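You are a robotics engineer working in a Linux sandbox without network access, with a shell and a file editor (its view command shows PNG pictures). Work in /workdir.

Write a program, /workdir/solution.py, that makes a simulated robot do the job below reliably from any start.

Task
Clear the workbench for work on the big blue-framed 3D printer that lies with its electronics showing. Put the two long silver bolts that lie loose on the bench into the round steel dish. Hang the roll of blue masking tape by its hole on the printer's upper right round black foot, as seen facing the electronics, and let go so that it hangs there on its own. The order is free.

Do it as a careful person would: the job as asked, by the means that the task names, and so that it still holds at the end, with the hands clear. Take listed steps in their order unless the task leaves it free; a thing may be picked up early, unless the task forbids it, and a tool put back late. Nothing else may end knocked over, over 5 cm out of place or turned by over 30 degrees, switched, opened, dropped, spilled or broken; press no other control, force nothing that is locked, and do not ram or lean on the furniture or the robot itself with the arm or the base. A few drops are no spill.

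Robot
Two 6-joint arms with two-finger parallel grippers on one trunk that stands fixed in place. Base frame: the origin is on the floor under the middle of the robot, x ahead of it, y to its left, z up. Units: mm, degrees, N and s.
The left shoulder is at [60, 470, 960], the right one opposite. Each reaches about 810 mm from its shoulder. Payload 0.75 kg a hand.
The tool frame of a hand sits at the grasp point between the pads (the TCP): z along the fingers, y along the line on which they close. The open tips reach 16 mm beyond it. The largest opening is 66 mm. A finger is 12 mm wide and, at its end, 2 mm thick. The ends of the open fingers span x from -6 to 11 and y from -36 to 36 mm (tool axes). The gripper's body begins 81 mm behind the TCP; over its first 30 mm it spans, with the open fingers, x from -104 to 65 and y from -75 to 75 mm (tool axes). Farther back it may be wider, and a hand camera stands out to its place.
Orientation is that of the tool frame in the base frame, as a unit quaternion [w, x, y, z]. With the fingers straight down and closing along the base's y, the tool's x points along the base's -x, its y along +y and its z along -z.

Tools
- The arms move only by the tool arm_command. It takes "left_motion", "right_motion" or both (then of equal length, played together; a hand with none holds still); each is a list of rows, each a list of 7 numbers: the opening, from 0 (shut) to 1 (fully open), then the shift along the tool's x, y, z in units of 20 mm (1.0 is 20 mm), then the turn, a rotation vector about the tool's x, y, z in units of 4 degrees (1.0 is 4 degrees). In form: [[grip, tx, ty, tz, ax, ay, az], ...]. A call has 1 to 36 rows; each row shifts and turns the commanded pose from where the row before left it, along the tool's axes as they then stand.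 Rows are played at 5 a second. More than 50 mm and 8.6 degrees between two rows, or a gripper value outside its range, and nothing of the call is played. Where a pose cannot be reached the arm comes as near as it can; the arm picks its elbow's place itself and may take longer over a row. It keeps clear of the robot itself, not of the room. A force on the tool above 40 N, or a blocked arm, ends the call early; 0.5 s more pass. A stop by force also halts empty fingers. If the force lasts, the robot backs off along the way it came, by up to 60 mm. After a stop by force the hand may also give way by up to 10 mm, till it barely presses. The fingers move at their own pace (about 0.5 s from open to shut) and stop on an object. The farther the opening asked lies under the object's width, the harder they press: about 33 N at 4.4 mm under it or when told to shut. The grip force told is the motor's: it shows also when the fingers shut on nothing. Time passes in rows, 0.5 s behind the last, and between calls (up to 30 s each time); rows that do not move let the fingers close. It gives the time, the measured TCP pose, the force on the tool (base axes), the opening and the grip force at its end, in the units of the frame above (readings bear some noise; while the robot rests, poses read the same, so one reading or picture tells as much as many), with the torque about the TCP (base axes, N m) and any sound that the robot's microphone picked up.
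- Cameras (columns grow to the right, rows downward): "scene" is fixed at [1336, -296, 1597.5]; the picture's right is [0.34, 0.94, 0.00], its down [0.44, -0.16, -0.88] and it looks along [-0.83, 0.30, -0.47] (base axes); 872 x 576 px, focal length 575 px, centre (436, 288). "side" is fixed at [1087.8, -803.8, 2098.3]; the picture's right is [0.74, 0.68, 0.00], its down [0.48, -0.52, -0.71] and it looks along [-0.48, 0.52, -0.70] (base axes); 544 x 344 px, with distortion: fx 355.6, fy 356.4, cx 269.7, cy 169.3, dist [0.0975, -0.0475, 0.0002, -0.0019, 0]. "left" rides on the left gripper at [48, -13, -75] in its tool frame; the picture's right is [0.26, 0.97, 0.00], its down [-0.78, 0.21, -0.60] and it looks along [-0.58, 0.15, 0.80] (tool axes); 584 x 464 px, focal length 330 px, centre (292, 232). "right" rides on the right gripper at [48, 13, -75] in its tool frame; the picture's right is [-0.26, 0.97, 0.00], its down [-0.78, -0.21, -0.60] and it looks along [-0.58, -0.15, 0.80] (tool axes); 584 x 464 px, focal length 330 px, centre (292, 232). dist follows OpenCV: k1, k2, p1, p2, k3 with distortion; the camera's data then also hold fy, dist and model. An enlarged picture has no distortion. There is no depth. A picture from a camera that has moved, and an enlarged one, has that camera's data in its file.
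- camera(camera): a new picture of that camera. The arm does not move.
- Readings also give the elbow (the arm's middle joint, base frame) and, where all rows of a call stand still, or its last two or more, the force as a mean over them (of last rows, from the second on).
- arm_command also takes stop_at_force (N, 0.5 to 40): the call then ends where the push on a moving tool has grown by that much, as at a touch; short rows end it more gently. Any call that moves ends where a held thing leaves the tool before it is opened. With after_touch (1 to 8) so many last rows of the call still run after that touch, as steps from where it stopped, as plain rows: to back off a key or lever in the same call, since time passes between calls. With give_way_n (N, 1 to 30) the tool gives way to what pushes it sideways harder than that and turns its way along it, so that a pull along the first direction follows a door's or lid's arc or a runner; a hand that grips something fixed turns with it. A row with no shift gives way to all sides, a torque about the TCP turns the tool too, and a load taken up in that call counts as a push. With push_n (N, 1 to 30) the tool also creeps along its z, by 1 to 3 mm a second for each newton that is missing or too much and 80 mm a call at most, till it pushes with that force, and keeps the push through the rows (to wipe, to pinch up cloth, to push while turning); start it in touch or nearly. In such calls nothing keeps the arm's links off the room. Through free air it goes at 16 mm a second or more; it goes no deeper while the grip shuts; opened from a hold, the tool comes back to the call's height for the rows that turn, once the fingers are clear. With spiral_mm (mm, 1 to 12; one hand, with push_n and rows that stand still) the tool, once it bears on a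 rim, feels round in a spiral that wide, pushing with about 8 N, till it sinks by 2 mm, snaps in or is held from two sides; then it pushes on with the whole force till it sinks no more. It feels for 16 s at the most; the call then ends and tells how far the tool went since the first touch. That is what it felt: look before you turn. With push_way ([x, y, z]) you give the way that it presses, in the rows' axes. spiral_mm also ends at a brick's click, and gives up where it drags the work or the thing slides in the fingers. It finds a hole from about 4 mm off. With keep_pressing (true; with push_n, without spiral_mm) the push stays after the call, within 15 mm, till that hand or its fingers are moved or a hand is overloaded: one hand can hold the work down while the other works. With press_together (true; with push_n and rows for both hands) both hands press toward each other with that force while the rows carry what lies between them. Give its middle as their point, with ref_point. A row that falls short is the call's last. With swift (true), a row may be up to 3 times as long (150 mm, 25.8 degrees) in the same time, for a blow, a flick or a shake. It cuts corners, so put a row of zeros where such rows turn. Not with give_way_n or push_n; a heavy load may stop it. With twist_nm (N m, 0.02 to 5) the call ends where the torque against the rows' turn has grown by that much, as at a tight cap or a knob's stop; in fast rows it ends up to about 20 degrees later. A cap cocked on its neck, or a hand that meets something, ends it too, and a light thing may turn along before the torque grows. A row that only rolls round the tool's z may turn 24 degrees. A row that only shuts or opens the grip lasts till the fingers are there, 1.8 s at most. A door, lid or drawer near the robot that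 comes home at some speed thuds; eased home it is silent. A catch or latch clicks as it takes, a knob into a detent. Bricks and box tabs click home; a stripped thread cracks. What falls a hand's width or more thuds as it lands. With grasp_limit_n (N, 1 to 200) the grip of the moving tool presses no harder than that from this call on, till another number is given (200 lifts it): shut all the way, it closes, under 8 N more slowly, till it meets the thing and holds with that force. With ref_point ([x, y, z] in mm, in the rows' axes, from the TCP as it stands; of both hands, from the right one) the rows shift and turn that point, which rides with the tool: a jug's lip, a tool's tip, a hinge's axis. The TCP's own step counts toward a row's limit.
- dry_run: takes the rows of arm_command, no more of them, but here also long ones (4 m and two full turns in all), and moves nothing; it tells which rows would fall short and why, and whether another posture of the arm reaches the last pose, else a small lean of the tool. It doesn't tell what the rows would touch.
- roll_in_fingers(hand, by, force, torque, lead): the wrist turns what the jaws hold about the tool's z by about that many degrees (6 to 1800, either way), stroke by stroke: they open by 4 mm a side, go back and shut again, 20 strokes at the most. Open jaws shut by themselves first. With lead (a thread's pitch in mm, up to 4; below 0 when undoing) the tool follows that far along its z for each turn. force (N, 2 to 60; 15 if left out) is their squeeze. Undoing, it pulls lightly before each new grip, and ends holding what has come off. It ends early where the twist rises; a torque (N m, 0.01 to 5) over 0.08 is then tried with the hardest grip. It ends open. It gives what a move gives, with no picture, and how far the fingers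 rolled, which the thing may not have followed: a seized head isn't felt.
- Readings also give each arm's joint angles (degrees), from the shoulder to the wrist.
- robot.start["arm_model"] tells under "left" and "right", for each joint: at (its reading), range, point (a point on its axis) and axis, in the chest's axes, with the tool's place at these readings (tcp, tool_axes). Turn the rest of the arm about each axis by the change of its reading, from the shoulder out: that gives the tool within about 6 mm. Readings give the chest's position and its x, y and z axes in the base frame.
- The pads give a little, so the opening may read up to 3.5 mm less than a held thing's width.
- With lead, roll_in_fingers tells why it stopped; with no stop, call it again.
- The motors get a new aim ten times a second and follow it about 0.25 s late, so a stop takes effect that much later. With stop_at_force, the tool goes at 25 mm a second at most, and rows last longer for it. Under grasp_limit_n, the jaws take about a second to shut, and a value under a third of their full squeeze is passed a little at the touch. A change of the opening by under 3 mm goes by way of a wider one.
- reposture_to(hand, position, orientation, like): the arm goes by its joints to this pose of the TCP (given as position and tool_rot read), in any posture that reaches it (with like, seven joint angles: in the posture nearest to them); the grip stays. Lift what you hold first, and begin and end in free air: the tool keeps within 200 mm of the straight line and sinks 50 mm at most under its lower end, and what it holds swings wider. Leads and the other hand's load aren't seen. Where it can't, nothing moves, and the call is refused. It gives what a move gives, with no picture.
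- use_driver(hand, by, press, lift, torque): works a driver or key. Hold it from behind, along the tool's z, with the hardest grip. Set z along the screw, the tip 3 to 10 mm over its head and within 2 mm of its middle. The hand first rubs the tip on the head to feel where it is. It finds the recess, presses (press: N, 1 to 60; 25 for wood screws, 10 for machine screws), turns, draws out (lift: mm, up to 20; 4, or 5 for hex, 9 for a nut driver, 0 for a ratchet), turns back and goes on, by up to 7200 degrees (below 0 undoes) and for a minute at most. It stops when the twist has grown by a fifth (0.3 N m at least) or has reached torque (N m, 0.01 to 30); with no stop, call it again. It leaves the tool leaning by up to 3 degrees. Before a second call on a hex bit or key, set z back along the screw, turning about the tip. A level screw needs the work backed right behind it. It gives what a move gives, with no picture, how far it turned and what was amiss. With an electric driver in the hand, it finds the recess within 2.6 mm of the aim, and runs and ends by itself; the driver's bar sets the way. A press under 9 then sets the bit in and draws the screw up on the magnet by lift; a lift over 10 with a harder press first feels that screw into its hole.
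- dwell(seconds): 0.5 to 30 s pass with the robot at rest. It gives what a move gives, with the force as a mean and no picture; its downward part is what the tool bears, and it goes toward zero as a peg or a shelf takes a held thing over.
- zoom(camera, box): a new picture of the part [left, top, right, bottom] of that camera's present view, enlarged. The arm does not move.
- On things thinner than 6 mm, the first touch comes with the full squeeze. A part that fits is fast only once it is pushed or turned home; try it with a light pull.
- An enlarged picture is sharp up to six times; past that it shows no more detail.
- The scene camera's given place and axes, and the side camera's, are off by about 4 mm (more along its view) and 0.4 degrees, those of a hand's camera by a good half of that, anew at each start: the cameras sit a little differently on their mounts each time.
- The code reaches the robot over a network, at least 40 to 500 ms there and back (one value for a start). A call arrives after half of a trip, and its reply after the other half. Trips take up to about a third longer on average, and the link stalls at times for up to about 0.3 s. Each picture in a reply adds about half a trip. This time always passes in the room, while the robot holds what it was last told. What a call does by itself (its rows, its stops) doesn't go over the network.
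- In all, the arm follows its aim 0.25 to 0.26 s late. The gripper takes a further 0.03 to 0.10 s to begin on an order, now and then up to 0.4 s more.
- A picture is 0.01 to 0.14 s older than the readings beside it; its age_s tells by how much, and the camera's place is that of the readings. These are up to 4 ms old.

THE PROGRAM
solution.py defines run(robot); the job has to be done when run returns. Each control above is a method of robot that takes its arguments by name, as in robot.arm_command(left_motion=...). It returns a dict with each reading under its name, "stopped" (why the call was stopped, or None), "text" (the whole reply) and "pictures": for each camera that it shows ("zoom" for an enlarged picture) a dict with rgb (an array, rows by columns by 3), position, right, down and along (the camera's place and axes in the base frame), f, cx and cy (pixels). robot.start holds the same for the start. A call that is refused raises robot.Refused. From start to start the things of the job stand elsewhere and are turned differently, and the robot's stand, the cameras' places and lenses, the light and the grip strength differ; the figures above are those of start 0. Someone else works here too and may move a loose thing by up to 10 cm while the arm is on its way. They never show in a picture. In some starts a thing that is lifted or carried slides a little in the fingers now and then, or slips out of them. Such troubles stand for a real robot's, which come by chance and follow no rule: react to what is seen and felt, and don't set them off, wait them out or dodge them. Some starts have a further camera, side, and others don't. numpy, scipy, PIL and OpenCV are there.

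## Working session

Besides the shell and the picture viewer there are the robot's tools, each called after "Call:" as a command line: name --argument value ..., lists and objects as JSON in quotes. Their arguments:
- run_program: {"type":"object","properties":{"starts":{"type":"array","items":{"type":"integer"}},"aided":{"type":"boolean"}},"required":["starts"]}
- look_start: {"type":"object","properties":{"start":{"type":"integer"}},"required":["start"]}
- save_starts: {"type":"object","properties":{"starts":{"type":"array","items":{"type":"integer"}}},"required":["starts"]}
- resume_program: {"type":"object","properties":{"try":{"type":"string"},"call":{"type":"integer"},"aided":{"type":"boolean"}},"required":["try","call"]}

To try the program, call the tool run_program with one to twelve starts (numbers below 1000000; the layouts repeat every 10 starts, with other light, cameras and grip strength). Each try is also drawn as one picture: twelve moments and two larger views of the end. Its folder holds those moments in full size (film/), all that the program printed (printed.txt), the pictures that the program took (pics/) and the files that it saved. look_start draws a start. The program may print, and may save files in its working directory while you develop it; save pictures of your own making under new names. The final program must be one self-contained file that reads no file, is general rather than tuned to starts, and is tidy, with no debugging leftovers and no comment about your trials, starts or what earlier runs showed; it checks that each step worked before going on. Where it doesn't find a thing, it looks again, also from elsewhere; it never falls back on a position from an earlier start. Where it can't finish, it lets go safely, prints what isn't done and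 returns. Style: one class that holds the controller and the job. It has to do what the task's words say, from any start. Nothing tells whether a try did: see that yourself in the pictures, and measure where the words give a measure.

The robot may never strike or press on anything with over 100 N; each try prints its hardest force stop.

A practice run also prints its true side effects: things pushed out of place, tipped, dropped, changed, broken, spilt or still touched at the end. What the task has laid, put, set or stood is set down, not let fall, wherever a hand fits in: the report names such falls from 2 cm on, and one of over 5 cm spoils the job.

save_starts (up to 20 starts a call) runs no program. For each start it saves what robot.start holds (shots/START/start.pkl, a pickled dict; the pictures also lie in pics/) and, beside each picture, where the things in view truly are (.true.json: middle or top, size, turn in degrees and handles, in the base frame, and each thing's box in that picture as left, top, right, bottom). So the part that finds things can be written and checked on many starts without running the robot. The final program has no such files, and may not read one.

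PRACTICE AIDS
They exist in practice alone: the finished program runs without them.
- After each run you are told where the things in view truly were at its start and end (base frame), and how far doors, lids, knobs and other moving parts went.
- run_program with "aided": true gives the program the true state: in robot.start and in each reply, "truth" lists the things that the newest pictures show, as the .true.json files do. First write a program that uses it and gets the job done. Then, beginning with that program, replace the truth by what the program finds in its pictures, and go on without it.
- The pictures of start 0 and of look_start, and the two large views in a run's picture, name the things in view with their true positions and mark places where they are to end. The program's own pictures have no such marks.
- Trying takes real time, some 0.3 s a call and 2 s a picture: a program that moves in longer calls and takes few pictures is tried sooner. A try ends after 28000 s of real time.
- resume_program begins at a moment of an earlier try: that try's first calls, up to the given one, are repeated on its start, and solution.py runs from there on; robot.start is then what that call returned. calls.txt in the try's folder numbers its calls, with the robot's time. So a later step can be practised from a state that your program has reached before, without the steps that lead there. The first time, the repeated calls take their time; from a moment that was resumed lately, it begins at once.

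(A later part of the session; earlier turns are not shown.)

```bash
cd /workdir/dev; wc -l *.py; cat vis.py
```

```text
    40 base.py
    90 base2.py
   277 ctl.py
   161 ctl_old.py
     3 go.py
   448 job.py
    29 kin.py
    18 ld.py
    14 mont.py
    20 ov.py
    27 rec.py
    13 t1.py
    38 t10.py
    11 t11.py
     6 t12.py
    15 t13.py
     6 t14.py
    12 t15.py
     7 t16.py
    16 t17.py
    10 t18.py
    23 t19.py
    16 t2.py
    36 t3.py
     9 t4.py
    14 t5.py
     7 t6.py
     9 t7.py
    22 t8.py
    30 t9.py
    46 try1.py
    36 try2.py
    49 try3.py
    31 try4.py
   406 vis.py
  1995 total
from itertools import product

import cv2
import numpy as np
from scipy.ndimage import map_coordinates
from scipy.optimize import least_squares, minimize
from scipy.spatial import cKDTree
from scipy.spatial.transform import Rotation

EX, EY, UP = np.eye(3)
BENCH_Z = 845.0
BOLT_LENGTH, BOLT_AXIS_HEIGHT = 45.0, 3.4
DISH_RADIUS, DISH_HEIGHT, FLOOR_RADIUS, FLOOR_HEIGHT = 60.0, 42.0, 48.0, 14.0
TAPE_RADIUS, CORE_RADIUS, HOLE_RADIUS, TAPE_WIDTH = 56.0, 41.0, 38.0, 25.0
FOOT_RADIUS, FOOT_LENGTH, WASHER_RADIUS = 19.0, 17.0, 8.7
FRAME_SIZE = np.array([412.0, 440.0, 440.0])
TIP = np.array([2.5, 0.0, 16.0])
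FULL_OPENING, MAX_ROWS = 66.0, 36
FOOT_FROM_CORNER = np.array([-69.0, 18.0, 426.0])
BELTS_FROM_FOOT = np.array([[231.0, -68.0, -370.0], [231.0, -68.0, -14.0]])
PLATE_HALF_WIDTH = 21.0
BOLT_COUNT, BOLT_REACH = 2, 700.0
GRASP_DEPTH, TAPE_OPENING, RELEASE_OPENING = 18.0, 42.0, 12.0


def unit(vector):
    return np.asarray(vector, float) / np.linalg.norm(vector)


def heading(degrees):
    return np.array([np.cos(np.radians(degrees)), np.sin(np.radians(degrees)), 0.0])


def bearing(vector):
    return float(np.degrees(np.arctan2(vector[1], vector[0])))


def wrap(degrees, period=360.0):
    return (degrees + period / 2) % period - period / 2


def turn(vector):
    """Rotation matrix of a rotation vector in degrees."""
    return Rotation.from_rotvec(np.asarray(vector, float), degrees=True).as_matrix()


def about(axis, degrees):
    """Rotation matrix about the y axis (1) or the z axis (2)."""
    c, s = np.cos(np.radians(degrees)), np.sin(np.radians(degrees))
    return np.array([[c, 0, s], [0, 1, 0], [-s, 0, c]] if axis == 1 else [[c, -s, 0], [s, c, 0], [0, 0, 1]])


def turn_vector(matrix):
    return Rotation.from_matrix(matrix).as_rotvec(degrees=True)


def axes(z, x):
    """Right-handed axes as columns: z as given, x as near as can be to the given one."""
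    z = unit(z)
    x = unit(x - z * (x @ z))
    return np.column_stack([x, np.cross(z, x), z])


def spokes(normal, count):
    """Unit vectors evenly spread in the plane across a normal."""
    plane = axes(normal, EY if abs(normal[1]) < 0.8 else EX)
    angles = np.arange(count) * 2 * np.pi / count
    return np.outer(np.cos(angles), plane[:, 0]) + np.outer(np.sin(angles), plane[:, 1])


def project(picture, points):
    """Pixels (column, row) of points; those behind the camera land far outside."""
    offset = np.asarray(points, float) - picture["position"]
    depth = offset @ picture["along"]
    pixels = np.stack([offset @ picture["right"], offset @ picture["down"]], -1)
    pixels = pixels * picture["f"] / np.maximum(depth, 1.0)[..., None] + [picture["cx"] - 0.5, picture["cy"] - 0.5]
    return np.where(depth[..., None] > 1.0, pixels, -1e4)


def sample(image, pixels):
    return map_coordinates(image, [pixels[..., 1], pixels[..., 0]], order=1, output=np.float32)


def pixel_size(picture, point):
    return max((point - picture["position"]) @ picture["along"], 20.0) / picture["f"]


def clear_of_fingers(picture, tcp, tool, opening):
    """Mask of a hand camera's picture that is 1 where no finger hides the view."""
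    clear = np.ones(picture["rgb"].shape[:2], np.uint8)
    for side in (-1, 1):
        corners = [[x, side * (opening / 2 + y), z] for z, xs, ys in FINGER_SECTIONS for x in xs for y in ys]
        pixels = project(picture, tcp + np.array(corners) @ tool.T)
        cv2.fillConvexPoly(clear, cv2.convexHull(pixels.round().astype(np.int32)), 0)
    return clear.astype(np.float32)


FINGER_SECTIONS = ((17.0, (-4.5, 9.5), (-1.0, 3.5)), (-30.0, (-24.0, 18.0), (2.0, 24.0)), (-50.0, (-31.0, 28.0), (3.0, 30.0)))


def plane_view(picture, centre, half, step, plane=np.eye(3)):
    """The picture laid onto a plane: colours, a mask of what is seen, and each cell's place."""
    rows, columns = (np.arange(-h, h + step / 2, step) for h in np.broadcast_to(half, 2))
    places = centre + rows[:, None, None] * plane[:, 0] + columns[None, :, None] * plane[:, 1]
    pixels = project(picture, places).astype(np.float32)
    rgb, shrink = picture["rgb"], step / pixel_size(picture, centre)
    if shrink > 1.3:
        rgb = cv2.GaussianBlur(rgb, (0, 0), 0.4 * shrink)
    colours = cv2.remap(rgb, pixels, None, cv2.INTER_LINEAR, borderMode=cv2.BORDER_REPLICATE)
    return colours, cv2.remap(picture["clear"], pixels, None, cv2.INTER_LINEAR) > 0.99, places


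def blueness(rgb):
    """Log ratio of blue to red: wood lies far below zero, steel near it and blue things above."""
    rgb = rgb.astype(np.float32) + 8
    return np.log(rgb[..., 2] / rgb[..., 0])


def ring_mean(values, seen, inner, outer, step):
    """Mean of the seen values in a ring round each cell, and the share of the ring that is seen."""
    reach = int(outer / step) + 1
    radius = np.hypot(*np.mgrid[-reach:reach + 1, -reach:reach + 1]) * step
    kernel = ((radius >= inner) & (radius <= outer)).astype(np.float32)
    kernel /= kernel.sum()
    share = cv2.filter2D(seen.astype(np.float32), -1, kernel, borderType=cv2.BORDER_CONSTANT)
    total = cv2.filter2D((values * seen).astype(np.float32), -1, kernel, borderType=cv2.BORDER_CONSTANT)
    return total / np.maximum(share, 0.02), share


def step_between(image, before, after):
    """How much a plain image rises from one set of pixels to the other, or a coloured one changes."""
    if image.ndim == 2:
        return sample(image, after) - sample(image, before)
    return np.linalg.norm([step_between(image[..., k], before, after) for k in range(3)], axis=0)


def find_edges(picture, image, points, ways, reach, contrast):
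    """Searches from each point along its way, reach mm to both sides, for the steepest rise of
    the image. Gives the edge pixels, the ways in the picture and which searches found an edge."""
    start = project(picture, points)
    way = project(picture, points + ways) - start
    scale = np.maximum(np.linalg.norm(way, axis=1), 1e-6)
    way /= scale[:, None]
    span = int(np.clip(reach * np.median(scale), 3, 60))
    steps = np.arange(-span - 2, span + 2.1, 0.5)
    lines = start[:, None] + steps[None, :, None] * way[:, None]
    clear = sample(picture["clear"], lines) > 0.99
    rise = np.where(clear[:, 8:] & clear[:, :-8], step_between(image, lines[:, 1:-7], lines[:, 7:-1]), 0.0)
    best = np.clip(rise.argmax(1), 3, rise.shape[1] - 4)
    near = best[:, None] + np.arange(-3, 4)
    weights = np.maximum(np.take_along_axis(rise, near, 1) - 0.6 * rise.max(1)[:, None], 0) + 1e-9
    shift = (weights * steps[4:-4][near]).sum(1) / weights.sum(1)
    found = (rise.max(1) > contrast) & (rise.argmax(1) == best) & (np.take_along_axis(rise, near, 1) != 0).all(1)
    return start + shift[:, None] * way, way, found


def fit_outline(picture, outline, centre, normal, reaches, leeway, tilt_leeway):
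    """Fits a round thing's centre and axis to the edges in a picture. outline(centre, normal)
    lists (image, points, ways, contrast). The leeways tell how far the guess may be off, along
    its axis in mm and in tilt in degrees. Gives centre, axis and the share of edges that agree."""
    plane = axes(normal, EY if abs(normal[1]) < 0.8 else EX)
    pose = lambda v: (centre + plane @ v[:3], turn(plane[:, :2] @ v[3:]) @ plane[:, 2])
    tolerance = max(0.7, 0.4 / pixel_size(picture, centre))
    values = np.zeros(5)
    for reach in reaches:
        parts = outline(*pose(values))
        edges, ways, found = (np.concatenate(a) for a in zip(*(find_edges(picture, *p[:3], reach, p[3]) for p in parts)))
        if found.sum() < 12:
            return centre, normal, 0.0
        middle, axis = pose(values)
        offsets = np.concatenate([p[1] for p in parts])[found] - middle

        def misses(v):
            place, tilted = pose(v)
            lean = turn(np.degrees(np.cross(axis, tilted)))
            return ((project(picture, place + offsets @ lean.T) - edges[found]) * ways[found]).sum(1) / tolerance

        def residuals(v):
            miss = misses(v)
            return np.r_[np.sign(miss) * np.sqrt(np.log1p(miss ** 2)), v[2] / leeway, v[3:] / tilt_leeway]

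        values = least_squares(lambda v: np.r_[misses(v), 3 * v[2] / leeway, 3 * v[3:] / tilt_leeway], values, loss="soft_l1", max_nfev=15).x
        values = least_squares(residuals, values, max_nfev=15).x
    return *pose(values), float((abs(misses(values)) < 1.5).sum() / len(found))


def find_tape(picture, guess, spread, normal=UP, leeway=8.0, tilt_leeway=4.0):
    """Middle of the tape's face that is turned to the camera, and the axis out of that face."""
    plane = axes(normal, EY if abs(normal[1]) < 0.8 else EX)
    colours, seen, places = plane_view(picture, guess, np.add(spread, 60.0), 2.0, plane)
    blue = np.clip(blueness(colours), -0.3, 0.2) * 2 + 0.6
    face, share = ring_mean(blue, seen, CORE_RADIUS + 2, TAPE_RADIUS - 2, 2.0)
    core, _ = ring_mean(blue, seen, CORE_RADIUS - 8, CORE_RADIUS - 1, 2.0)
    score = np.where(share > 0.2, (face - core) * np.minimum(share + 0.5, 1.0), 0.0)[30:-30, 30:-30]
    if score.max() < 0.35:
        return None
    centre = places[30:-30, 30:-30][np.unravel_index(score.argmax(), score.shape)]
    rgb = cv2.GaussianBlur(picture["rgb"], (0, 0), 0.7).astype(np.float32)
    image = rgb[..., 2] - rgb[..., 0]

    def outline(middle, axis):
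        out = spokes(axis, 90)
        rim = middle + TAPE_RADIUS * out
        wall_seen = ((picture["position"] - rim) * out).sum(1) > 0
        return [(image, middle + CORE_RADIUS * out, out, 8.0),
                (image, rim - np.outer(wall_seen, TAPE_WIDTH * axis), -out, 8.0)]

    centre, axis, agree = fit_outline(picture, outline, centre, normal, (8.0, 4.0, 2.0), leeway, tilt_leeway)
    return (centre, axis, agree) if agree > 0.15 else None


def wood_level(colours, seen):
    """Blueness of the bench top, which fills most of a view of the bench."""
    bright = seen & (colours[..., 0] > 0.6 * np.percentile(colours[..., 0][seen], 75))
    return min(float(np.percentile(blueness(colours)[bright], 35)), -0.3)


def find_dish(picture, guess, spread, leeway=8.0):
    """Middle of the dish's rim."""
    colours, seen, places = plane_view(picture, guess, np.add(spread, 80.0), 2.0)
    if seen.sum() < 500:
        return None
    wood = wood_level(colours, seen)
    grey = 1 - blueness(colours) / wood
    steel = np.clip((grey - 0.2) / 0.3, 0, 1) * (blueness(colours) < 0.25) * (colours.max(2) > 35)
    inside, share = ring_mean(steel, seen, 30.0, DISH_RADIUS - 2, 2.0)
    outside, _ = ring_mean(steel, seen, DISH_RADIUS + 3, DISH_RADIUS + 12, 2.0)
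    score = np.where(share > 0.25, (inside - outside) * np.minimum(share + 0.5, 1.0), 0.0)[40:-40, 40:-40]
    if score.max() < 0.4:
        return None
    centre = places[40:-40, 40:-40][np.unravel_index(score.argmax(), score.shape)]
    image = blueness(cv2.GaussianBlur(picture["rgb"], (0, 0), 0.7)) / -wood

    def outline(middle, axis):
        out = spokes(axis, 120)
        return [(image, middle + DISH_RADIUS * out, -out, 0.12)]

    centre, _, agree = fit_outline(picture, outline, centre, UP, (8.0, 4.0, 2.5), leeway, 1.0)
    return (centre, score.max(), agree) if agree > 0.15 else None


def frame_points():
    """Points on the middle lines of the printer frame's bars, from its lower right corner."""
    corners = [np.array([x, y, z]) for x in (0, 1) for y in (0, 1) for z in (0, 1)]
    along = np.linspace(0.03, 0.97, 25)[:, None]
    bars = [a + along * (b - a) for a in corners for b in corners
            if (b - a).min() == 0 and (b - a).sum() == 1 and (b[0] == 1 or b[1] == 0 or a[2] == 1)]
    return np.vstack(bars) * FRAME_SIZE


def find_printer(picture):
    """Lower right corner of the printer's frame on the robot's side, and the printer's axes."""
    blue = (blueness(picture["rgb"]) > 0.3).astype(np.float32)
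    bars = frame_points()

    def cover(v, image):
        corner = np.array([v[0], v[1], BENCH_Z + 10.0])
        return float(sample(image, project(picture, corner + bars @ turn(v[2] * UP).T)).mean())

    image = cv2.GaussianBlur(blue, (0, 0), 8)
    grid = [(x, y, 0.0) for x in range(200, 600, 15) for y in range(-150, 400, 15)]
    best = max(grid, key=lambda v: cover(v, image))
    for blur in (8, 4):
        image = cv2.GaussianBlur(blue, (0, 0), blur)
        simplex = np.vstack([best, best + np.diag([8.0, 8.0, 2.0])])
        best = minimize(lambda v: 0.002 * v[2] ** 2 - cover(v, image), best, method="Nelder-Mead", options={"initial_simplex": simplex}).x
    return best, cover(best, blue)


def metal_on_wood(colours, seen, step):
    """How far each cell differs from the wood round it: in greyness alone, and all told."""
    wood = wood_level(colours, seen)
    red = colours[..., 0].astype(np.float32) + 8
    woody = seen & (blueness(colours) < 0.5 * wood)
    woody &= red > 0.55 * np.percentile(red[woody], 70) if woody.any() else False
    weight = woody.astype(np.float32)
    spread = lambda a: cv2.GaussianBlur(a, (0, 0), 6.0 / step) + 0.02 * cv2.blur(a, (int(90 / step),) * 2)
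    filled = spread(colours * weight[..., None]) / (spread(weight)[..., None] + 1e-6)
    ground = cv2.medianBlur(np.where(woody[..., None], colours, filled).astype(np.uint8), int(12 / step) * 2 + 1)
    level = np.minimum(blueness(ground), -0.3)
    grey = np.clip((blueness(colours) - blueness(ground)) / -level, 0, 1)
    shade = np.log((ground[..., 0].astype(np.float32) + 8) / red)
    return grey * seen, np.clip(grey + 0.7 * np.maximum(shade, 0), 0, 1) * seen, shade


def bolt_scores(odd):
    """For each cell of a 1 mm grid, how well a bolt fits there, and at which angle."""
    rows, columns = np.mgrid[-36:37, -36:37]
    best, angles = np.zeros(odd.shape, np.float32), np.zeros(odd.shape)
    for angle in range(0, 180, 9):
        way = heading(angle)
        u, v = rows * way[0] + columns * way[1], columns * way[0] - rows * way[1]

        def strip(u0, u1, v0, v1):
            kernel = np.clip(np.minimum(u - u0, u1 - u) + 0.5, 0, 1) * np.clip(np.minimum(v - v0, v1 - v) + 0.5, 0, 1)
            return cv2.filter2D(odd, -1, (kernel / kernel.sum()).astype(np.float32))

        shank = np.min([strip(u0, u0 + 14, -2.5, 2.5) for u0 in (-21, -7, 7)], 0)
        flanks = np.maximum(strip(-18, 18, 7, 13), strip(-18, 18, -13, -7))
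        beyond = np.maximum(strip(-34, -27, -2.5, 2.5), strip(27, 34, -2.5, 2.5))
        score = shank - flanks - 0.5 * beyond
        angles[score > best] = angle
        best = np.maximum(best, score)
    return best, angles


def find_bolts(picture, guess, spread):
    """Bolts lying on the bench, best first, each as (middle, direction, score)."""
    margin = 45
    colours, seen, places = plane_view(picture, guess, np.add(spread, margin), 1.0)
    if seen.sum() < 2000:
        return []
    grey, odd, shade = metal_on_wood(colours, seen, 1.0)
    disc = lambda size: cv2.getStructuringElement(cv2.MORPH_ELLIPSE, (size, size))
    bulky = cv2.morphologyEx((odd > 0.4).astype(np.uint8), cv2.MORPH_OPEN, disc(15))
    bulky = cv2.dilate(bulky, disc(5)) > 0
    best, angles = bolt_scores(odd * ~bulky)
    best *= np.pad(np.ones(np.subtract(best.shape, 2 * margin)), margin)
    bolts = []
    while best.max() > 0.2:
        cell = np.unravel_index(best.argmax(), best.shape)
        score, middle, way = float(best[cell]), places[cell], heading(angles[cell])
        lengthwise, sideways = abs((places - middle) @ way), abs((places - middle) @ np.cross(UP, way))
        best[(lengthwise < 30) & (sideways < 7)] = 0
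        shank = (lengthwise < 19) & (sideways < 2.5)
        if (not seen[shank].all() or shade[shank].mean() > 0.85 or grey[shank].mean() < 0.15
                or blueness(colours[shank]).mean() > 0.15):
            continue
        near = (lengthwise < 26) & (sideways < 5.5) & ~bulky
        weights = np.maximum(np.minimum(odd[near], 0.6 * odd[shank].mean() + grey[near]) - 0.4 * odd[shank].mean(), 0)
        middle = np.average(places[near], 0, weights)
        way = np.linalg.eigh(np.cov(places[near].T, aweights=weights))[1][:, 2]
        bolts.append((middle, way, score))
    return bolts


def find_foot(picture, guess, spread):
    """Middle of the bright washer that lies sunk in the black foot, which stands on a blue plate."""
    colours, seen, places = plane_view(picture, guess, spread + 30.0, 0.5, axes(-EX, EY))
    light = np.log(colours.min(2).astype(np.float32) + 12)
    washer, _ = ring_mean(light, seen, WASHER_RADIUS - 3, WASHER_RADIUS - 0.5, 0.5)
    rubber, share = ring_mean(light, seen, WASHER_RADIUS + 1.5, WASHER_RADIUS + 5, 0.5)
    plate, _ = ring_mean((blueness(colours) > 0.4).astype(np.float32), seen, 19.0, 28.0, 0.5)
    score = np.where((share > 0.9) & (plate > 0.04), washer - rubber, 0.0)[60:-60, 60:-60]
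    if score.max() < 0.5:
        return None
    centre = places[60:-60, 60:-60][np.unravel_index(score.argmax(), score.shape)]
    image = cv2.GaussianBlur(picture["rgb"].min(2), (0, 0), 0.7).astype(np.float32)

    def outline(middle, axis):
        out = spokes(axis, 60)
        return [(image, middle + WASHER_RADIUS * out, -out, 20.0)]

    centre, _, agree = fit_outline(picture, outline, centre, -EX, (3.0, 1.5), 20.0, 1.0)
    return (centre, score.max(), agree) if agree > 0.4 else None


def find_held_tape(picture, tcp, tool, lean, depth):
    """Middle and axis of the near face of the tape whose wall is between the pads. The search
    starts from how far the fingers lean against its axis and how deep their tips reach in."""
    rgb = cv2.GaussianBlur(picture["rgb"], (0, 0), 0.8).astype(np.float32)
    blue, out = np.clip(blueness(rgb), -0.4, 0.6), spokes(UP, 120)
    colour = np.log(rgb + 15)
    lens = tool.T @ (picture["position"] - tcp)

    def pose(v):
        frame = about(1, 180 - v[0]) @ turn(v[1] * EX)
        return TIP + frame @ [v[3] + 0.5 * v[2] * np.tan(np.radians(v[0])), v[4], v[2]], frame

    def edges(v):
        middle, frame = pose(v)
        ways, eye = out @ frame.T, frame.T @ (lens - middle)
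        through = eye + (HOLE_RADIUS * out - TAPE_WIDTH * UP - eye) * eye[2] / (eye[2] + TAPE_WIDTH)
        open_to_view = np.linalg.norm(through, axis=1) < HOLE_RADIUS - 1
        rings = ((blue, CORE_RADIUS * ways, ways, 0.25), (blue, TAPE_RADIUS * ways, -ways, 0.25),
                 (colour, (HOLE_RADIUS * ways - TAPE_WIDTH * frame[:, 2]) + 1e4 * ~open_to_view[:, None] * EY, ways, 0.12))
        return [(image, tcp + (middle + ring) @ tool.T, way @ tool.T, contrast) for image, ring, way, contrast in rings]

    def strength(v, width):
        total = 0.0
        for image, points, ways, contrast in edges(v):
            before, after = project(picture, points - width * ways), project(picture, points + width * ways)
            clear = sample(picture["clear"], before) * sample(picture["clear"], after)
            total += (clear * np.clip(step_between(image, before, after) / contrast - 0.3, -0.5, 2)).sum() / max(clear.sum(), 12)
        return total / 6 - 0.01 * (((v - usual) / spread) ** 2).sum()

    usual, spread = np.array([lean, -1.0, depth, 0.0, 45.5]), np.array([15.0, 4.0, 5.0, 3.0, 1.5])
    grid = [np.array([a, -1.0, d, s, 45.5]) for a in range(6, 51, 4) for d in range(8, 24, 3) for s in (-3, 0, 3)]
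    fits = sorted(grid, key=lambda v: -strength(v, 2.0))[:6]
    for width in (2.0, 1.0, 0.5):
        fits = [minimize(lambda v: -strength(v, width), fit, method="Nelder-Mead", options={
            "initial_simplex": np.vstack([fit, fit + np.diag(spread * width / 6)]), "xatol": 0.1, "fatol": 0.002}).x for fit in fits]
    values = max(fits, key=lambda v: strength(v, 0.5))
    middle, frame = pose(values)
    note('  held', values, strength(values, 0.5))  #dbg
    return (middle, frame[:, 2]) if strength(values, 0.5) > 0.6 else None


def dish_contents(picture, dish):
    """Places on the dish's floor that things cover, measured from the middle of the floor."""
    floor = np.array([*dish[:2], BENCH_Z + FLOOR_HEIGHT + BOLT_AXIS_HEIGHT])
    colours, seen, places = plane_view(picture, floor, 62.0, 1.0)
    light = np.log(colours.mean(2).astype(np.float32) + 10)
    dark = cv2.morphologyEx(light, cv2.MORPH_BLACKHAT, cv2.getStructuringElement(cv2.MORPH_ELLIPSE, (15, 15)))
    covered = cv2.morphologyEx((seen & (dark > 0.55)).astype(np.uint8), cv2.MORPH_OPEN, np.ones((2, 2))) > 0
    return (places - floor)[covered & (np.linalg.norm(places - floor, axis=2) < FLOOR_RADIUS - 4)]
```

```bash
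cd /workdir/dev; cat ctl.py
```

```text
def leaning(azimuth, lean, flipped=False):
    """Tool axes that lean from straight down toward an azimuth, closing across it. The hand
    camera is on the under side, or on the upper side when flipped."""
    way = heading(azimuth)
    return axes(np.sin(np.radians(lean)) * way - np.cos(np.radians(lean)) * UP, way if flipped else -way)


def viewing(point, way, distance, x):
    """Pose in which the hand camera sees a point along a way, clear of the fingers."""
    tool = axes(way, x) @ axes(GAZE, EX).T
    return point - distance * unit(way) - tool @ CAMERA, tool


def hand_points(opening):
    """Points on the outside of the gripper, in tool axes."""
    fingers = [[2.5 + sx * (6 + 0.3 * d), sy * (opening / 2 + 2 + 0.38 * d), 16 - d]
               for d in (0, 10, 20, 30, 45, 65) for sx in (-1, 0, 1) for sy in (-1, 1)]
    body = [[x, y, -81] for x in (-35, 20) for y in (-75, -40, 0, 40, 75)]
    body += [[x, y, z] for x, z in ((-100, -91), (-104, -115), (-70, -100)) for y in (-24, 0, 24)]
    body += [[55, 13, -66], [65, 13, -81], [0, 0, -140], [0, 0, -200]]
    return np.array(fingers + body, float)


def gap_to_drum(points, centre, radius, top):
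    """Distance of each point from an upright cylinder that stands on the bench."""
    out, above = np.linalg.norm((points - centre)[:, :2], axis=1) - radius, points[:, 2] - top
    return np.where((out > 0) & (above > 0), np.hypot(out, above), np.maximum(out, above))


def gap_to_rod(points, middle, way, half):
    """Distance of each point from a line piece."""
    along = np.clip((points - middle) @ way, -half, half)
    return np.linalg.norm(points - middle - np.outer(along, way), axis=1)


def easing(count):
    """Shares of a move for its rows: it starts briskly and ends gently."""
    return np.sin(np.arange(1, count + 1) / count * np.pi / 2)


GAZE = unit([-0.25, -0.06, 1.0])
CAMERA = np.array([48.0, 13.0, -75.0])


class Job:
    """Drives the right arm and does the job with it."""

    def __init__(self, robot):
        self.robot = robot
        start = robot.start
        model = start["arm_model"]["right"]
        points = np.array(model["point"])
        self.shoulder = start["chest position"] + points[1]
        upper = points[3] - points[1]
        self.upper_arm = np.linalg.norm(upper)
        self.forearm = np.linalg.norm(points[5] - points[3])
        self.hand_length = np.linalg.norm(model["tcp"] - points[5])
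        self.crook = np.degrees(np.arctan2(upper @ heading(model["at"][0]), upper[2])) - model["at"][1]
        self.limits = np.delete(np.array(model["range"], float), 2, 0)
        self.fixed_cameras = [name for name in ("scene", "side") if name in start["pictures"]]
        self.offsets, self.mount = np.zeros(6), np.zeros(6)
        self.read(start)
        self.home = self.tcp, self.tool
        self.aim, self.lead, self.sense = self.joints, np.array([0, -1.0, 0, 0, 0, 0]), np.ones(6)
        self.grip = FULL_OPENING
        self.dish = self.tape = self.foot = None
        self.bolts, self.laid = [], []
        self.way_back = []

    # Arm

    def read(self, reply):
        w, x, y, z = reply["right_tool_rot"]
        self.told = np.array(reply["right_position"], float), Rotation.from_quat([x, y, z, w]).as_matrix()
        self.opening = reply["right_grip_width"]
        self.locate()

    def locate(self):
        """Works out where the hand truly is from what the motors tell."""
        self.joints = self.joints_for(*self.told)[0] + self.offsets
        self.tcp, self.tool = self.pose_of(self.joints)

    def pose_of(self, joints):
        """TCP and tool axes at six joint angles."""
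        base, shoulder, elbow, roll, pitch, twist = joints
        upper = about(2, base) @ about(1, shoulder + self.crook)
        fore = about(2, base) @ about(1, shoulder + elbow)
        tool = fore @ about(2, roll) @ about(1, pitch) @ about(2, twist)
        return self.shoulder + self.upper_arm * upper[:, 2] + self.forearm * fore[:, 2] + self.hand_length * tool[:, 2], tool

    def joints_for(self, tcp, tool):
        """Joint angles for a pose, elbow up, and how many mm the arm could stretch farther."""
        wrist = tcp - self.hand_length * tool[:, 2] - self.shoulder
        a, b = self.upper_arm, self.forearm
        spare = a + b - np.linalg.norm(wrist)
        span = a + b - max(spare, 0.01)
        base = bearing(wrist)
        rise = np.degrees(np.arctan2(np.hypot(*wrist[:2]), wrist[2]) - np.arccos((a * a + span * span - b * b) / (2 * a * span)))
        bend = 180 - np.degrees(np.arccos((a * a + b * b - span * span) / (2 * a * b)))
        rest = (about(2, base) @ about(1, rise + bend)).T @ tool
        roll, twist = bearing(rest[:, 2]), bearing([-rest[2, 0], rest[2, 1]])
        pitch = np.degrees(np.arccos(np.clip(rest[2, 2], -1, 1)))
        return np.array([base, rise - self.crook, bend + self.crook, roll, pitch, twist]), spare

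    def ease(self, tcp, tool):
        """How far a pose is from the arm's limits, in mm of stretch or degrees; below 0 it is past one."""
        joints, spare = self.joints_for(tcp, tool)
        joints -= self.offsets
        return min(spare, (joints - self.limits[:, 0]).min(), (self.limits[:, 1] - joints).min(), joints[4] - 12)

    def half_slack(self, joints):
        """How far friction lets each joint trail its aim; the shoulder's grows as the arm reaches out."""
        return np.array([0.22, 0.88 + 0.01 * max(joints[1], 0), 0.33, 0.22, 0.27, 0.2])

    def send(self, aims, **options):
        """Leads the commanded pose through joint angles. Tells whether the arm went all the way."""
        rows, (tcp, tool) = [], self.pose_of(self.aim)
        for aim in aims:
            far, turned = self.pose_of(aim)
            count = int(max(np.linalg.norm(far - tcp) / 42, np.linalg.norm(turn_vector(tool.T @ turned)) / 7.5)) + 1
            for joints in np.linspace(self.aim, aim, count + 1)[1:]:
                far, turned = self.pose_of(joints)
                rows.append([self.grip / FULL_OPENING, *(tool.T @ (far - tcp) / 20).tolist(), *(turn_vector(tool.T @ turned) / 4).tolist()])
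                tcp, tool = far, turned
            self.aim = aim
        for first in range(0, len(rows), MAX_ROWS):
            reply = self.robot.arm_command(right_motion=rows[first:first + MAX_ROWS], **options)
            self.read(reply)
            if reply["stopped"]:
                note('   STOP', reply['stopped'], reply['right_wrist_force'])  #dbg
                self.aim = self.joints - self.offsets
                return False
        return True

    def follow(self, path, touching=False):
        """Leads the joints along a path. Friction holds each one back by its slack, so the aim
        runs ahead of it; how far is learnt from every move that ends in free air."""
        at, aims, run = self.joints, [], np.zeros(6)
        for goal in path:
            moving = abs(goal - at) > 0.08
            sense = np.where(moving, np.sign(goal - at), self.sense)
            if not aims:
                aims.append(at + self.lead + sense * self.half_slack(at))
            run = np.where(sense == self.sense, run, 0) + moving * abs(goal - at)
            at, self.sense = np.where(moving, goal, at), sense
            aims.append(at + self.lead + sense * self.half_slack(at))
        whole = self.send(aims + aims[-1:])
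        if whole and not touching:
            lag, slack = self.aim - self.joints, self.half_slack(self.joints)
            self.lead += 0.4 * (run > 0.7) * (lag - self.sense * slack - self.lead)
            self.lead = np.clip(self.lead, lag - slack - 0.3, lag + slack + 0.3)
        goal = self.pose_of(path[-1])  #dbg
        note('   move', len(aims), 'p', self.tcp, 'err', self.tcp - goal[0], turn_vector(self.tool @ goal[1].T), 'F', self.robot.last['right_wrist_force'], 'w', self.opening, 'q', self.joints.round().astype(int), 't', self.robot.last['t'])  #dbg
        return whole

    def glide(self, tcp, tool=None, pace=20.0, touching=False):
        """Moves the hand in a straight line, about pace mm a row."""
        swing = np.zeros(3) if tool is None else turn_vector(tool @ self.tool.T)
        count = int(1.3 * max(np.linalg.norm(tcp - self.tcp) / pace, np.linalg.norm(swing) * 3 / pace)) + 2
        return self.follow([self.joints_for(self.tcp + (tcp - self.tcp) * t, turn(swing * t) @ self.tool)[0]
                            for t in easing(count)], touching)

    def bring(self, tcp, tool, within=4.0, pace=20.0):
        """Glides to a pose and corrects till the hand is there."""
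        for _ in range(3):
            if not self.glide(tcp, tool, pace):
                return False
            if np.linalg.norm(tcp - self.tcp) <= within:
                break
        return True

    def lowest(self, tcp, tool):
        return tcp[2] + (hand_points(self.grip) @ tool[2]).min()

    def swing(self, *stations, pace=35.0):
        """Moves through the stations (TCP, tool axes), evenly in the joints, never dipping between them."""
        path, before = [], self.joints
        for station in stations:
            after = self.joints_for(*station)[0]
            floor = min(self.lowest(*self.pose_of(before)), self.lowest(*station))
            fine = [self.pose_of(joints) for joints in np.linspace(before, after, 11)]
            count = int(10 * max(max(np.linalg.norm(b[0] - a[0]) / pace, np.linalg.norm(turn_vector(b[1] @ a[1].T)) * 5 / pace)
                                 for a, b in zip(fine, fine[1:]))) + 2
            for t in easing(count + 2) if station is stations[-1] else np.arange(1, count + 1) / count:
                tcp, tool = self.pose_of(before + (after - before) * t)
                path.append(self.joints_for(tcp + max(floor - self.lowest(tcp, tool), 0) * UP, tool)[0])
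            before = after
        return self.follow(path)

        self.grip = opening
        self.send([self.aim] * 3)
        note('   grip', opening, 'w', self.opening, 'p', self.tcp)  #dbg

    # Cameras

    def placed(self, picture):
        """A hand camera's picture with that camera's true place and axes, and the fingers masked."""
        swing = self.tool @ turn(self.mount[:3]) @ self.told[1].T
        lens = self.told[1].T @ (picture["position"] - self.told[0]) + self.mount[3:]
        picture = dict(picture, position=self.tcp + self.tool @ lens, **{k: swing @ picture[k] for k in ("right", "down", "along")})
        return dict(picture, clear=clear_of_fingers(picture, self.tcp, self.tool, self.opening))

    def hand_picture(self, zoom_on=None, half=None):
        """A picture of the hand camera, or the part of it round a point."""
        picture = self.placed(self.robot.camera(camera="right")["pictures"]["right"])
        return picture if zoom_on is None else self.placed(self.enlarged("right", picture, zoom_on, half))

    def enlarged(self, camera, view, centre, half):
        """The part of a camera's view that holds a box of that half size round a point."""
        corners = centre + np.array([[x, y, z] for x in (-1, 1) for y in (-1, 1) for z in (-1, 1)]) * half
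        pixels = project(view, corners)
        size = np.array(view["rgb"].shape[1::-1])
        low, high = np.clip(pixels.min(0), 0, size - 40), np.clip(pixels.max(0), 40, size)
        box = [int(v) for v in (*low, *np.maximum(high, low + 40))]
        return self.robot.zoom(camera=camera, box=box)["pictures"]["zoom"]

    def fixed_picture(self, camera, centre, half):
        picture = self.enlarged(camera, self.robot.start["pictures"][camera], centre, half)
        return dict(picture, clear=np.ones(picture["rgb"].shape[:2], np.float32))

    # Calibration

    def calibration_views(self, count=7):
        """Poses that see the tape from postures as unlike each other as can be."""
        ahead, poses = bearing(self.tape - self.shoulder), []
        for azimuth, lean, spin, distance in product(range(-60, 61, 30), (15, 30, 45), (-150, -60, 20, 90, 150), (230, 290)):
            way = leaning(ahead + azimuth, lean)[:, 2]
            tcp, tool = viewing(self.tape, way, distance, heading(ahead + 180 - spin))
            points = tcp + hand_points(FULL_OPENING) @ tool.T
            if self.ease(tcp, tool) > 12 and points[:, 2].min() > BENCH_Z + 100 and points[:, 1].max() < self.foot[1] - 120:
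                poses.append((tcp, tool))
        joints = np.array([self.joints_for(*pose)[0] for pose in poses]).reshape(-1, 6)
        scaled = joints * [1, 1, 1, 1, 1, 0.4]
        chosen = [int(np.argmin(joints[:, 5]))] if poses else []
        while 0 < len(chosen) < min(count, len(poses)):
            chosen.append(int(np.linalg.norm(scaled[:, None] - scaled[chosen], axis=2).min(1).argmax()))
        return [poses[k] for k in sorted(chosen, key=lambda k: joints[k, 5])]

    def fit_arm(self, sightings):
        """Fits the joints' offsets and the camera's seat to sightings of the tape, each the told
        joint angles with the tape's middle and axis from the camera. Gives the worst miss."""
        def misses(v):
            seat, result = turn(v[6:9]), []
            for joints, middle, axis in sightings:
                tcp, tool = self.pose_of(joints + v[:6])
                place = tcp + tool @ (CAMERA + v[9:12] + seat @ middle)
                result.append([*(place - [*v[12:], BENCH_Z + TAPE_WIDTH]), *np.degrees(tool @ seat @ axis)[:2]])
            return np.array(result)

        usual = np.r_[np.zeros(12), self.tape[:2]]
        spread = np.r_[1.2, [3.0] * 5, [0.35] * 3, [2.0] * 3, 10.0, 10.0]
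        values = least_squares(lambda v: np.r_[misses(v).ravel() / 0.7, (v - usual) / spread], usual).x
        self.lead += self.offsets - values[:6]
        self.offsets, self.mount = values[:6], values[6:12]
        self.locate()
        note('  fit', len(sightings), values, 'worst', abs(misses(values)).max(0))  #dbg
        return np.linalg.norm(misses(values)[:, :3], axis=1).max()

    def calibrate(self):
        """The motors' readings are off by some degrees: learns by how much from views of the tape."""
        sightings, worst = [], np.inf
        for pose in self.calibration_views():
            self.swing(pose)
            picture = self.hand_picture()
            found = find_tape(picture, self.tape, (110, 110), UP, 15.0, 15.0)
            note('  tape', found and (found[0], found[1] * 57.3, found[2]))  #dbg
            if not found or found[2] < 0.4:
                continue
            if np.linalg.norm(found[0] - self.tape) > (25 if sightings else 40):
                return False
            camera = self.tool @ turn(self.mount[:3])
            sightings.append((self.joints - self.offsets, camera.T @ (found[0] - picture["position"]), camera.T @ found[1]))
            worst = self.fit_arm(sightings)
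        return len(sightings) >= 5 and worst < 3.5
```

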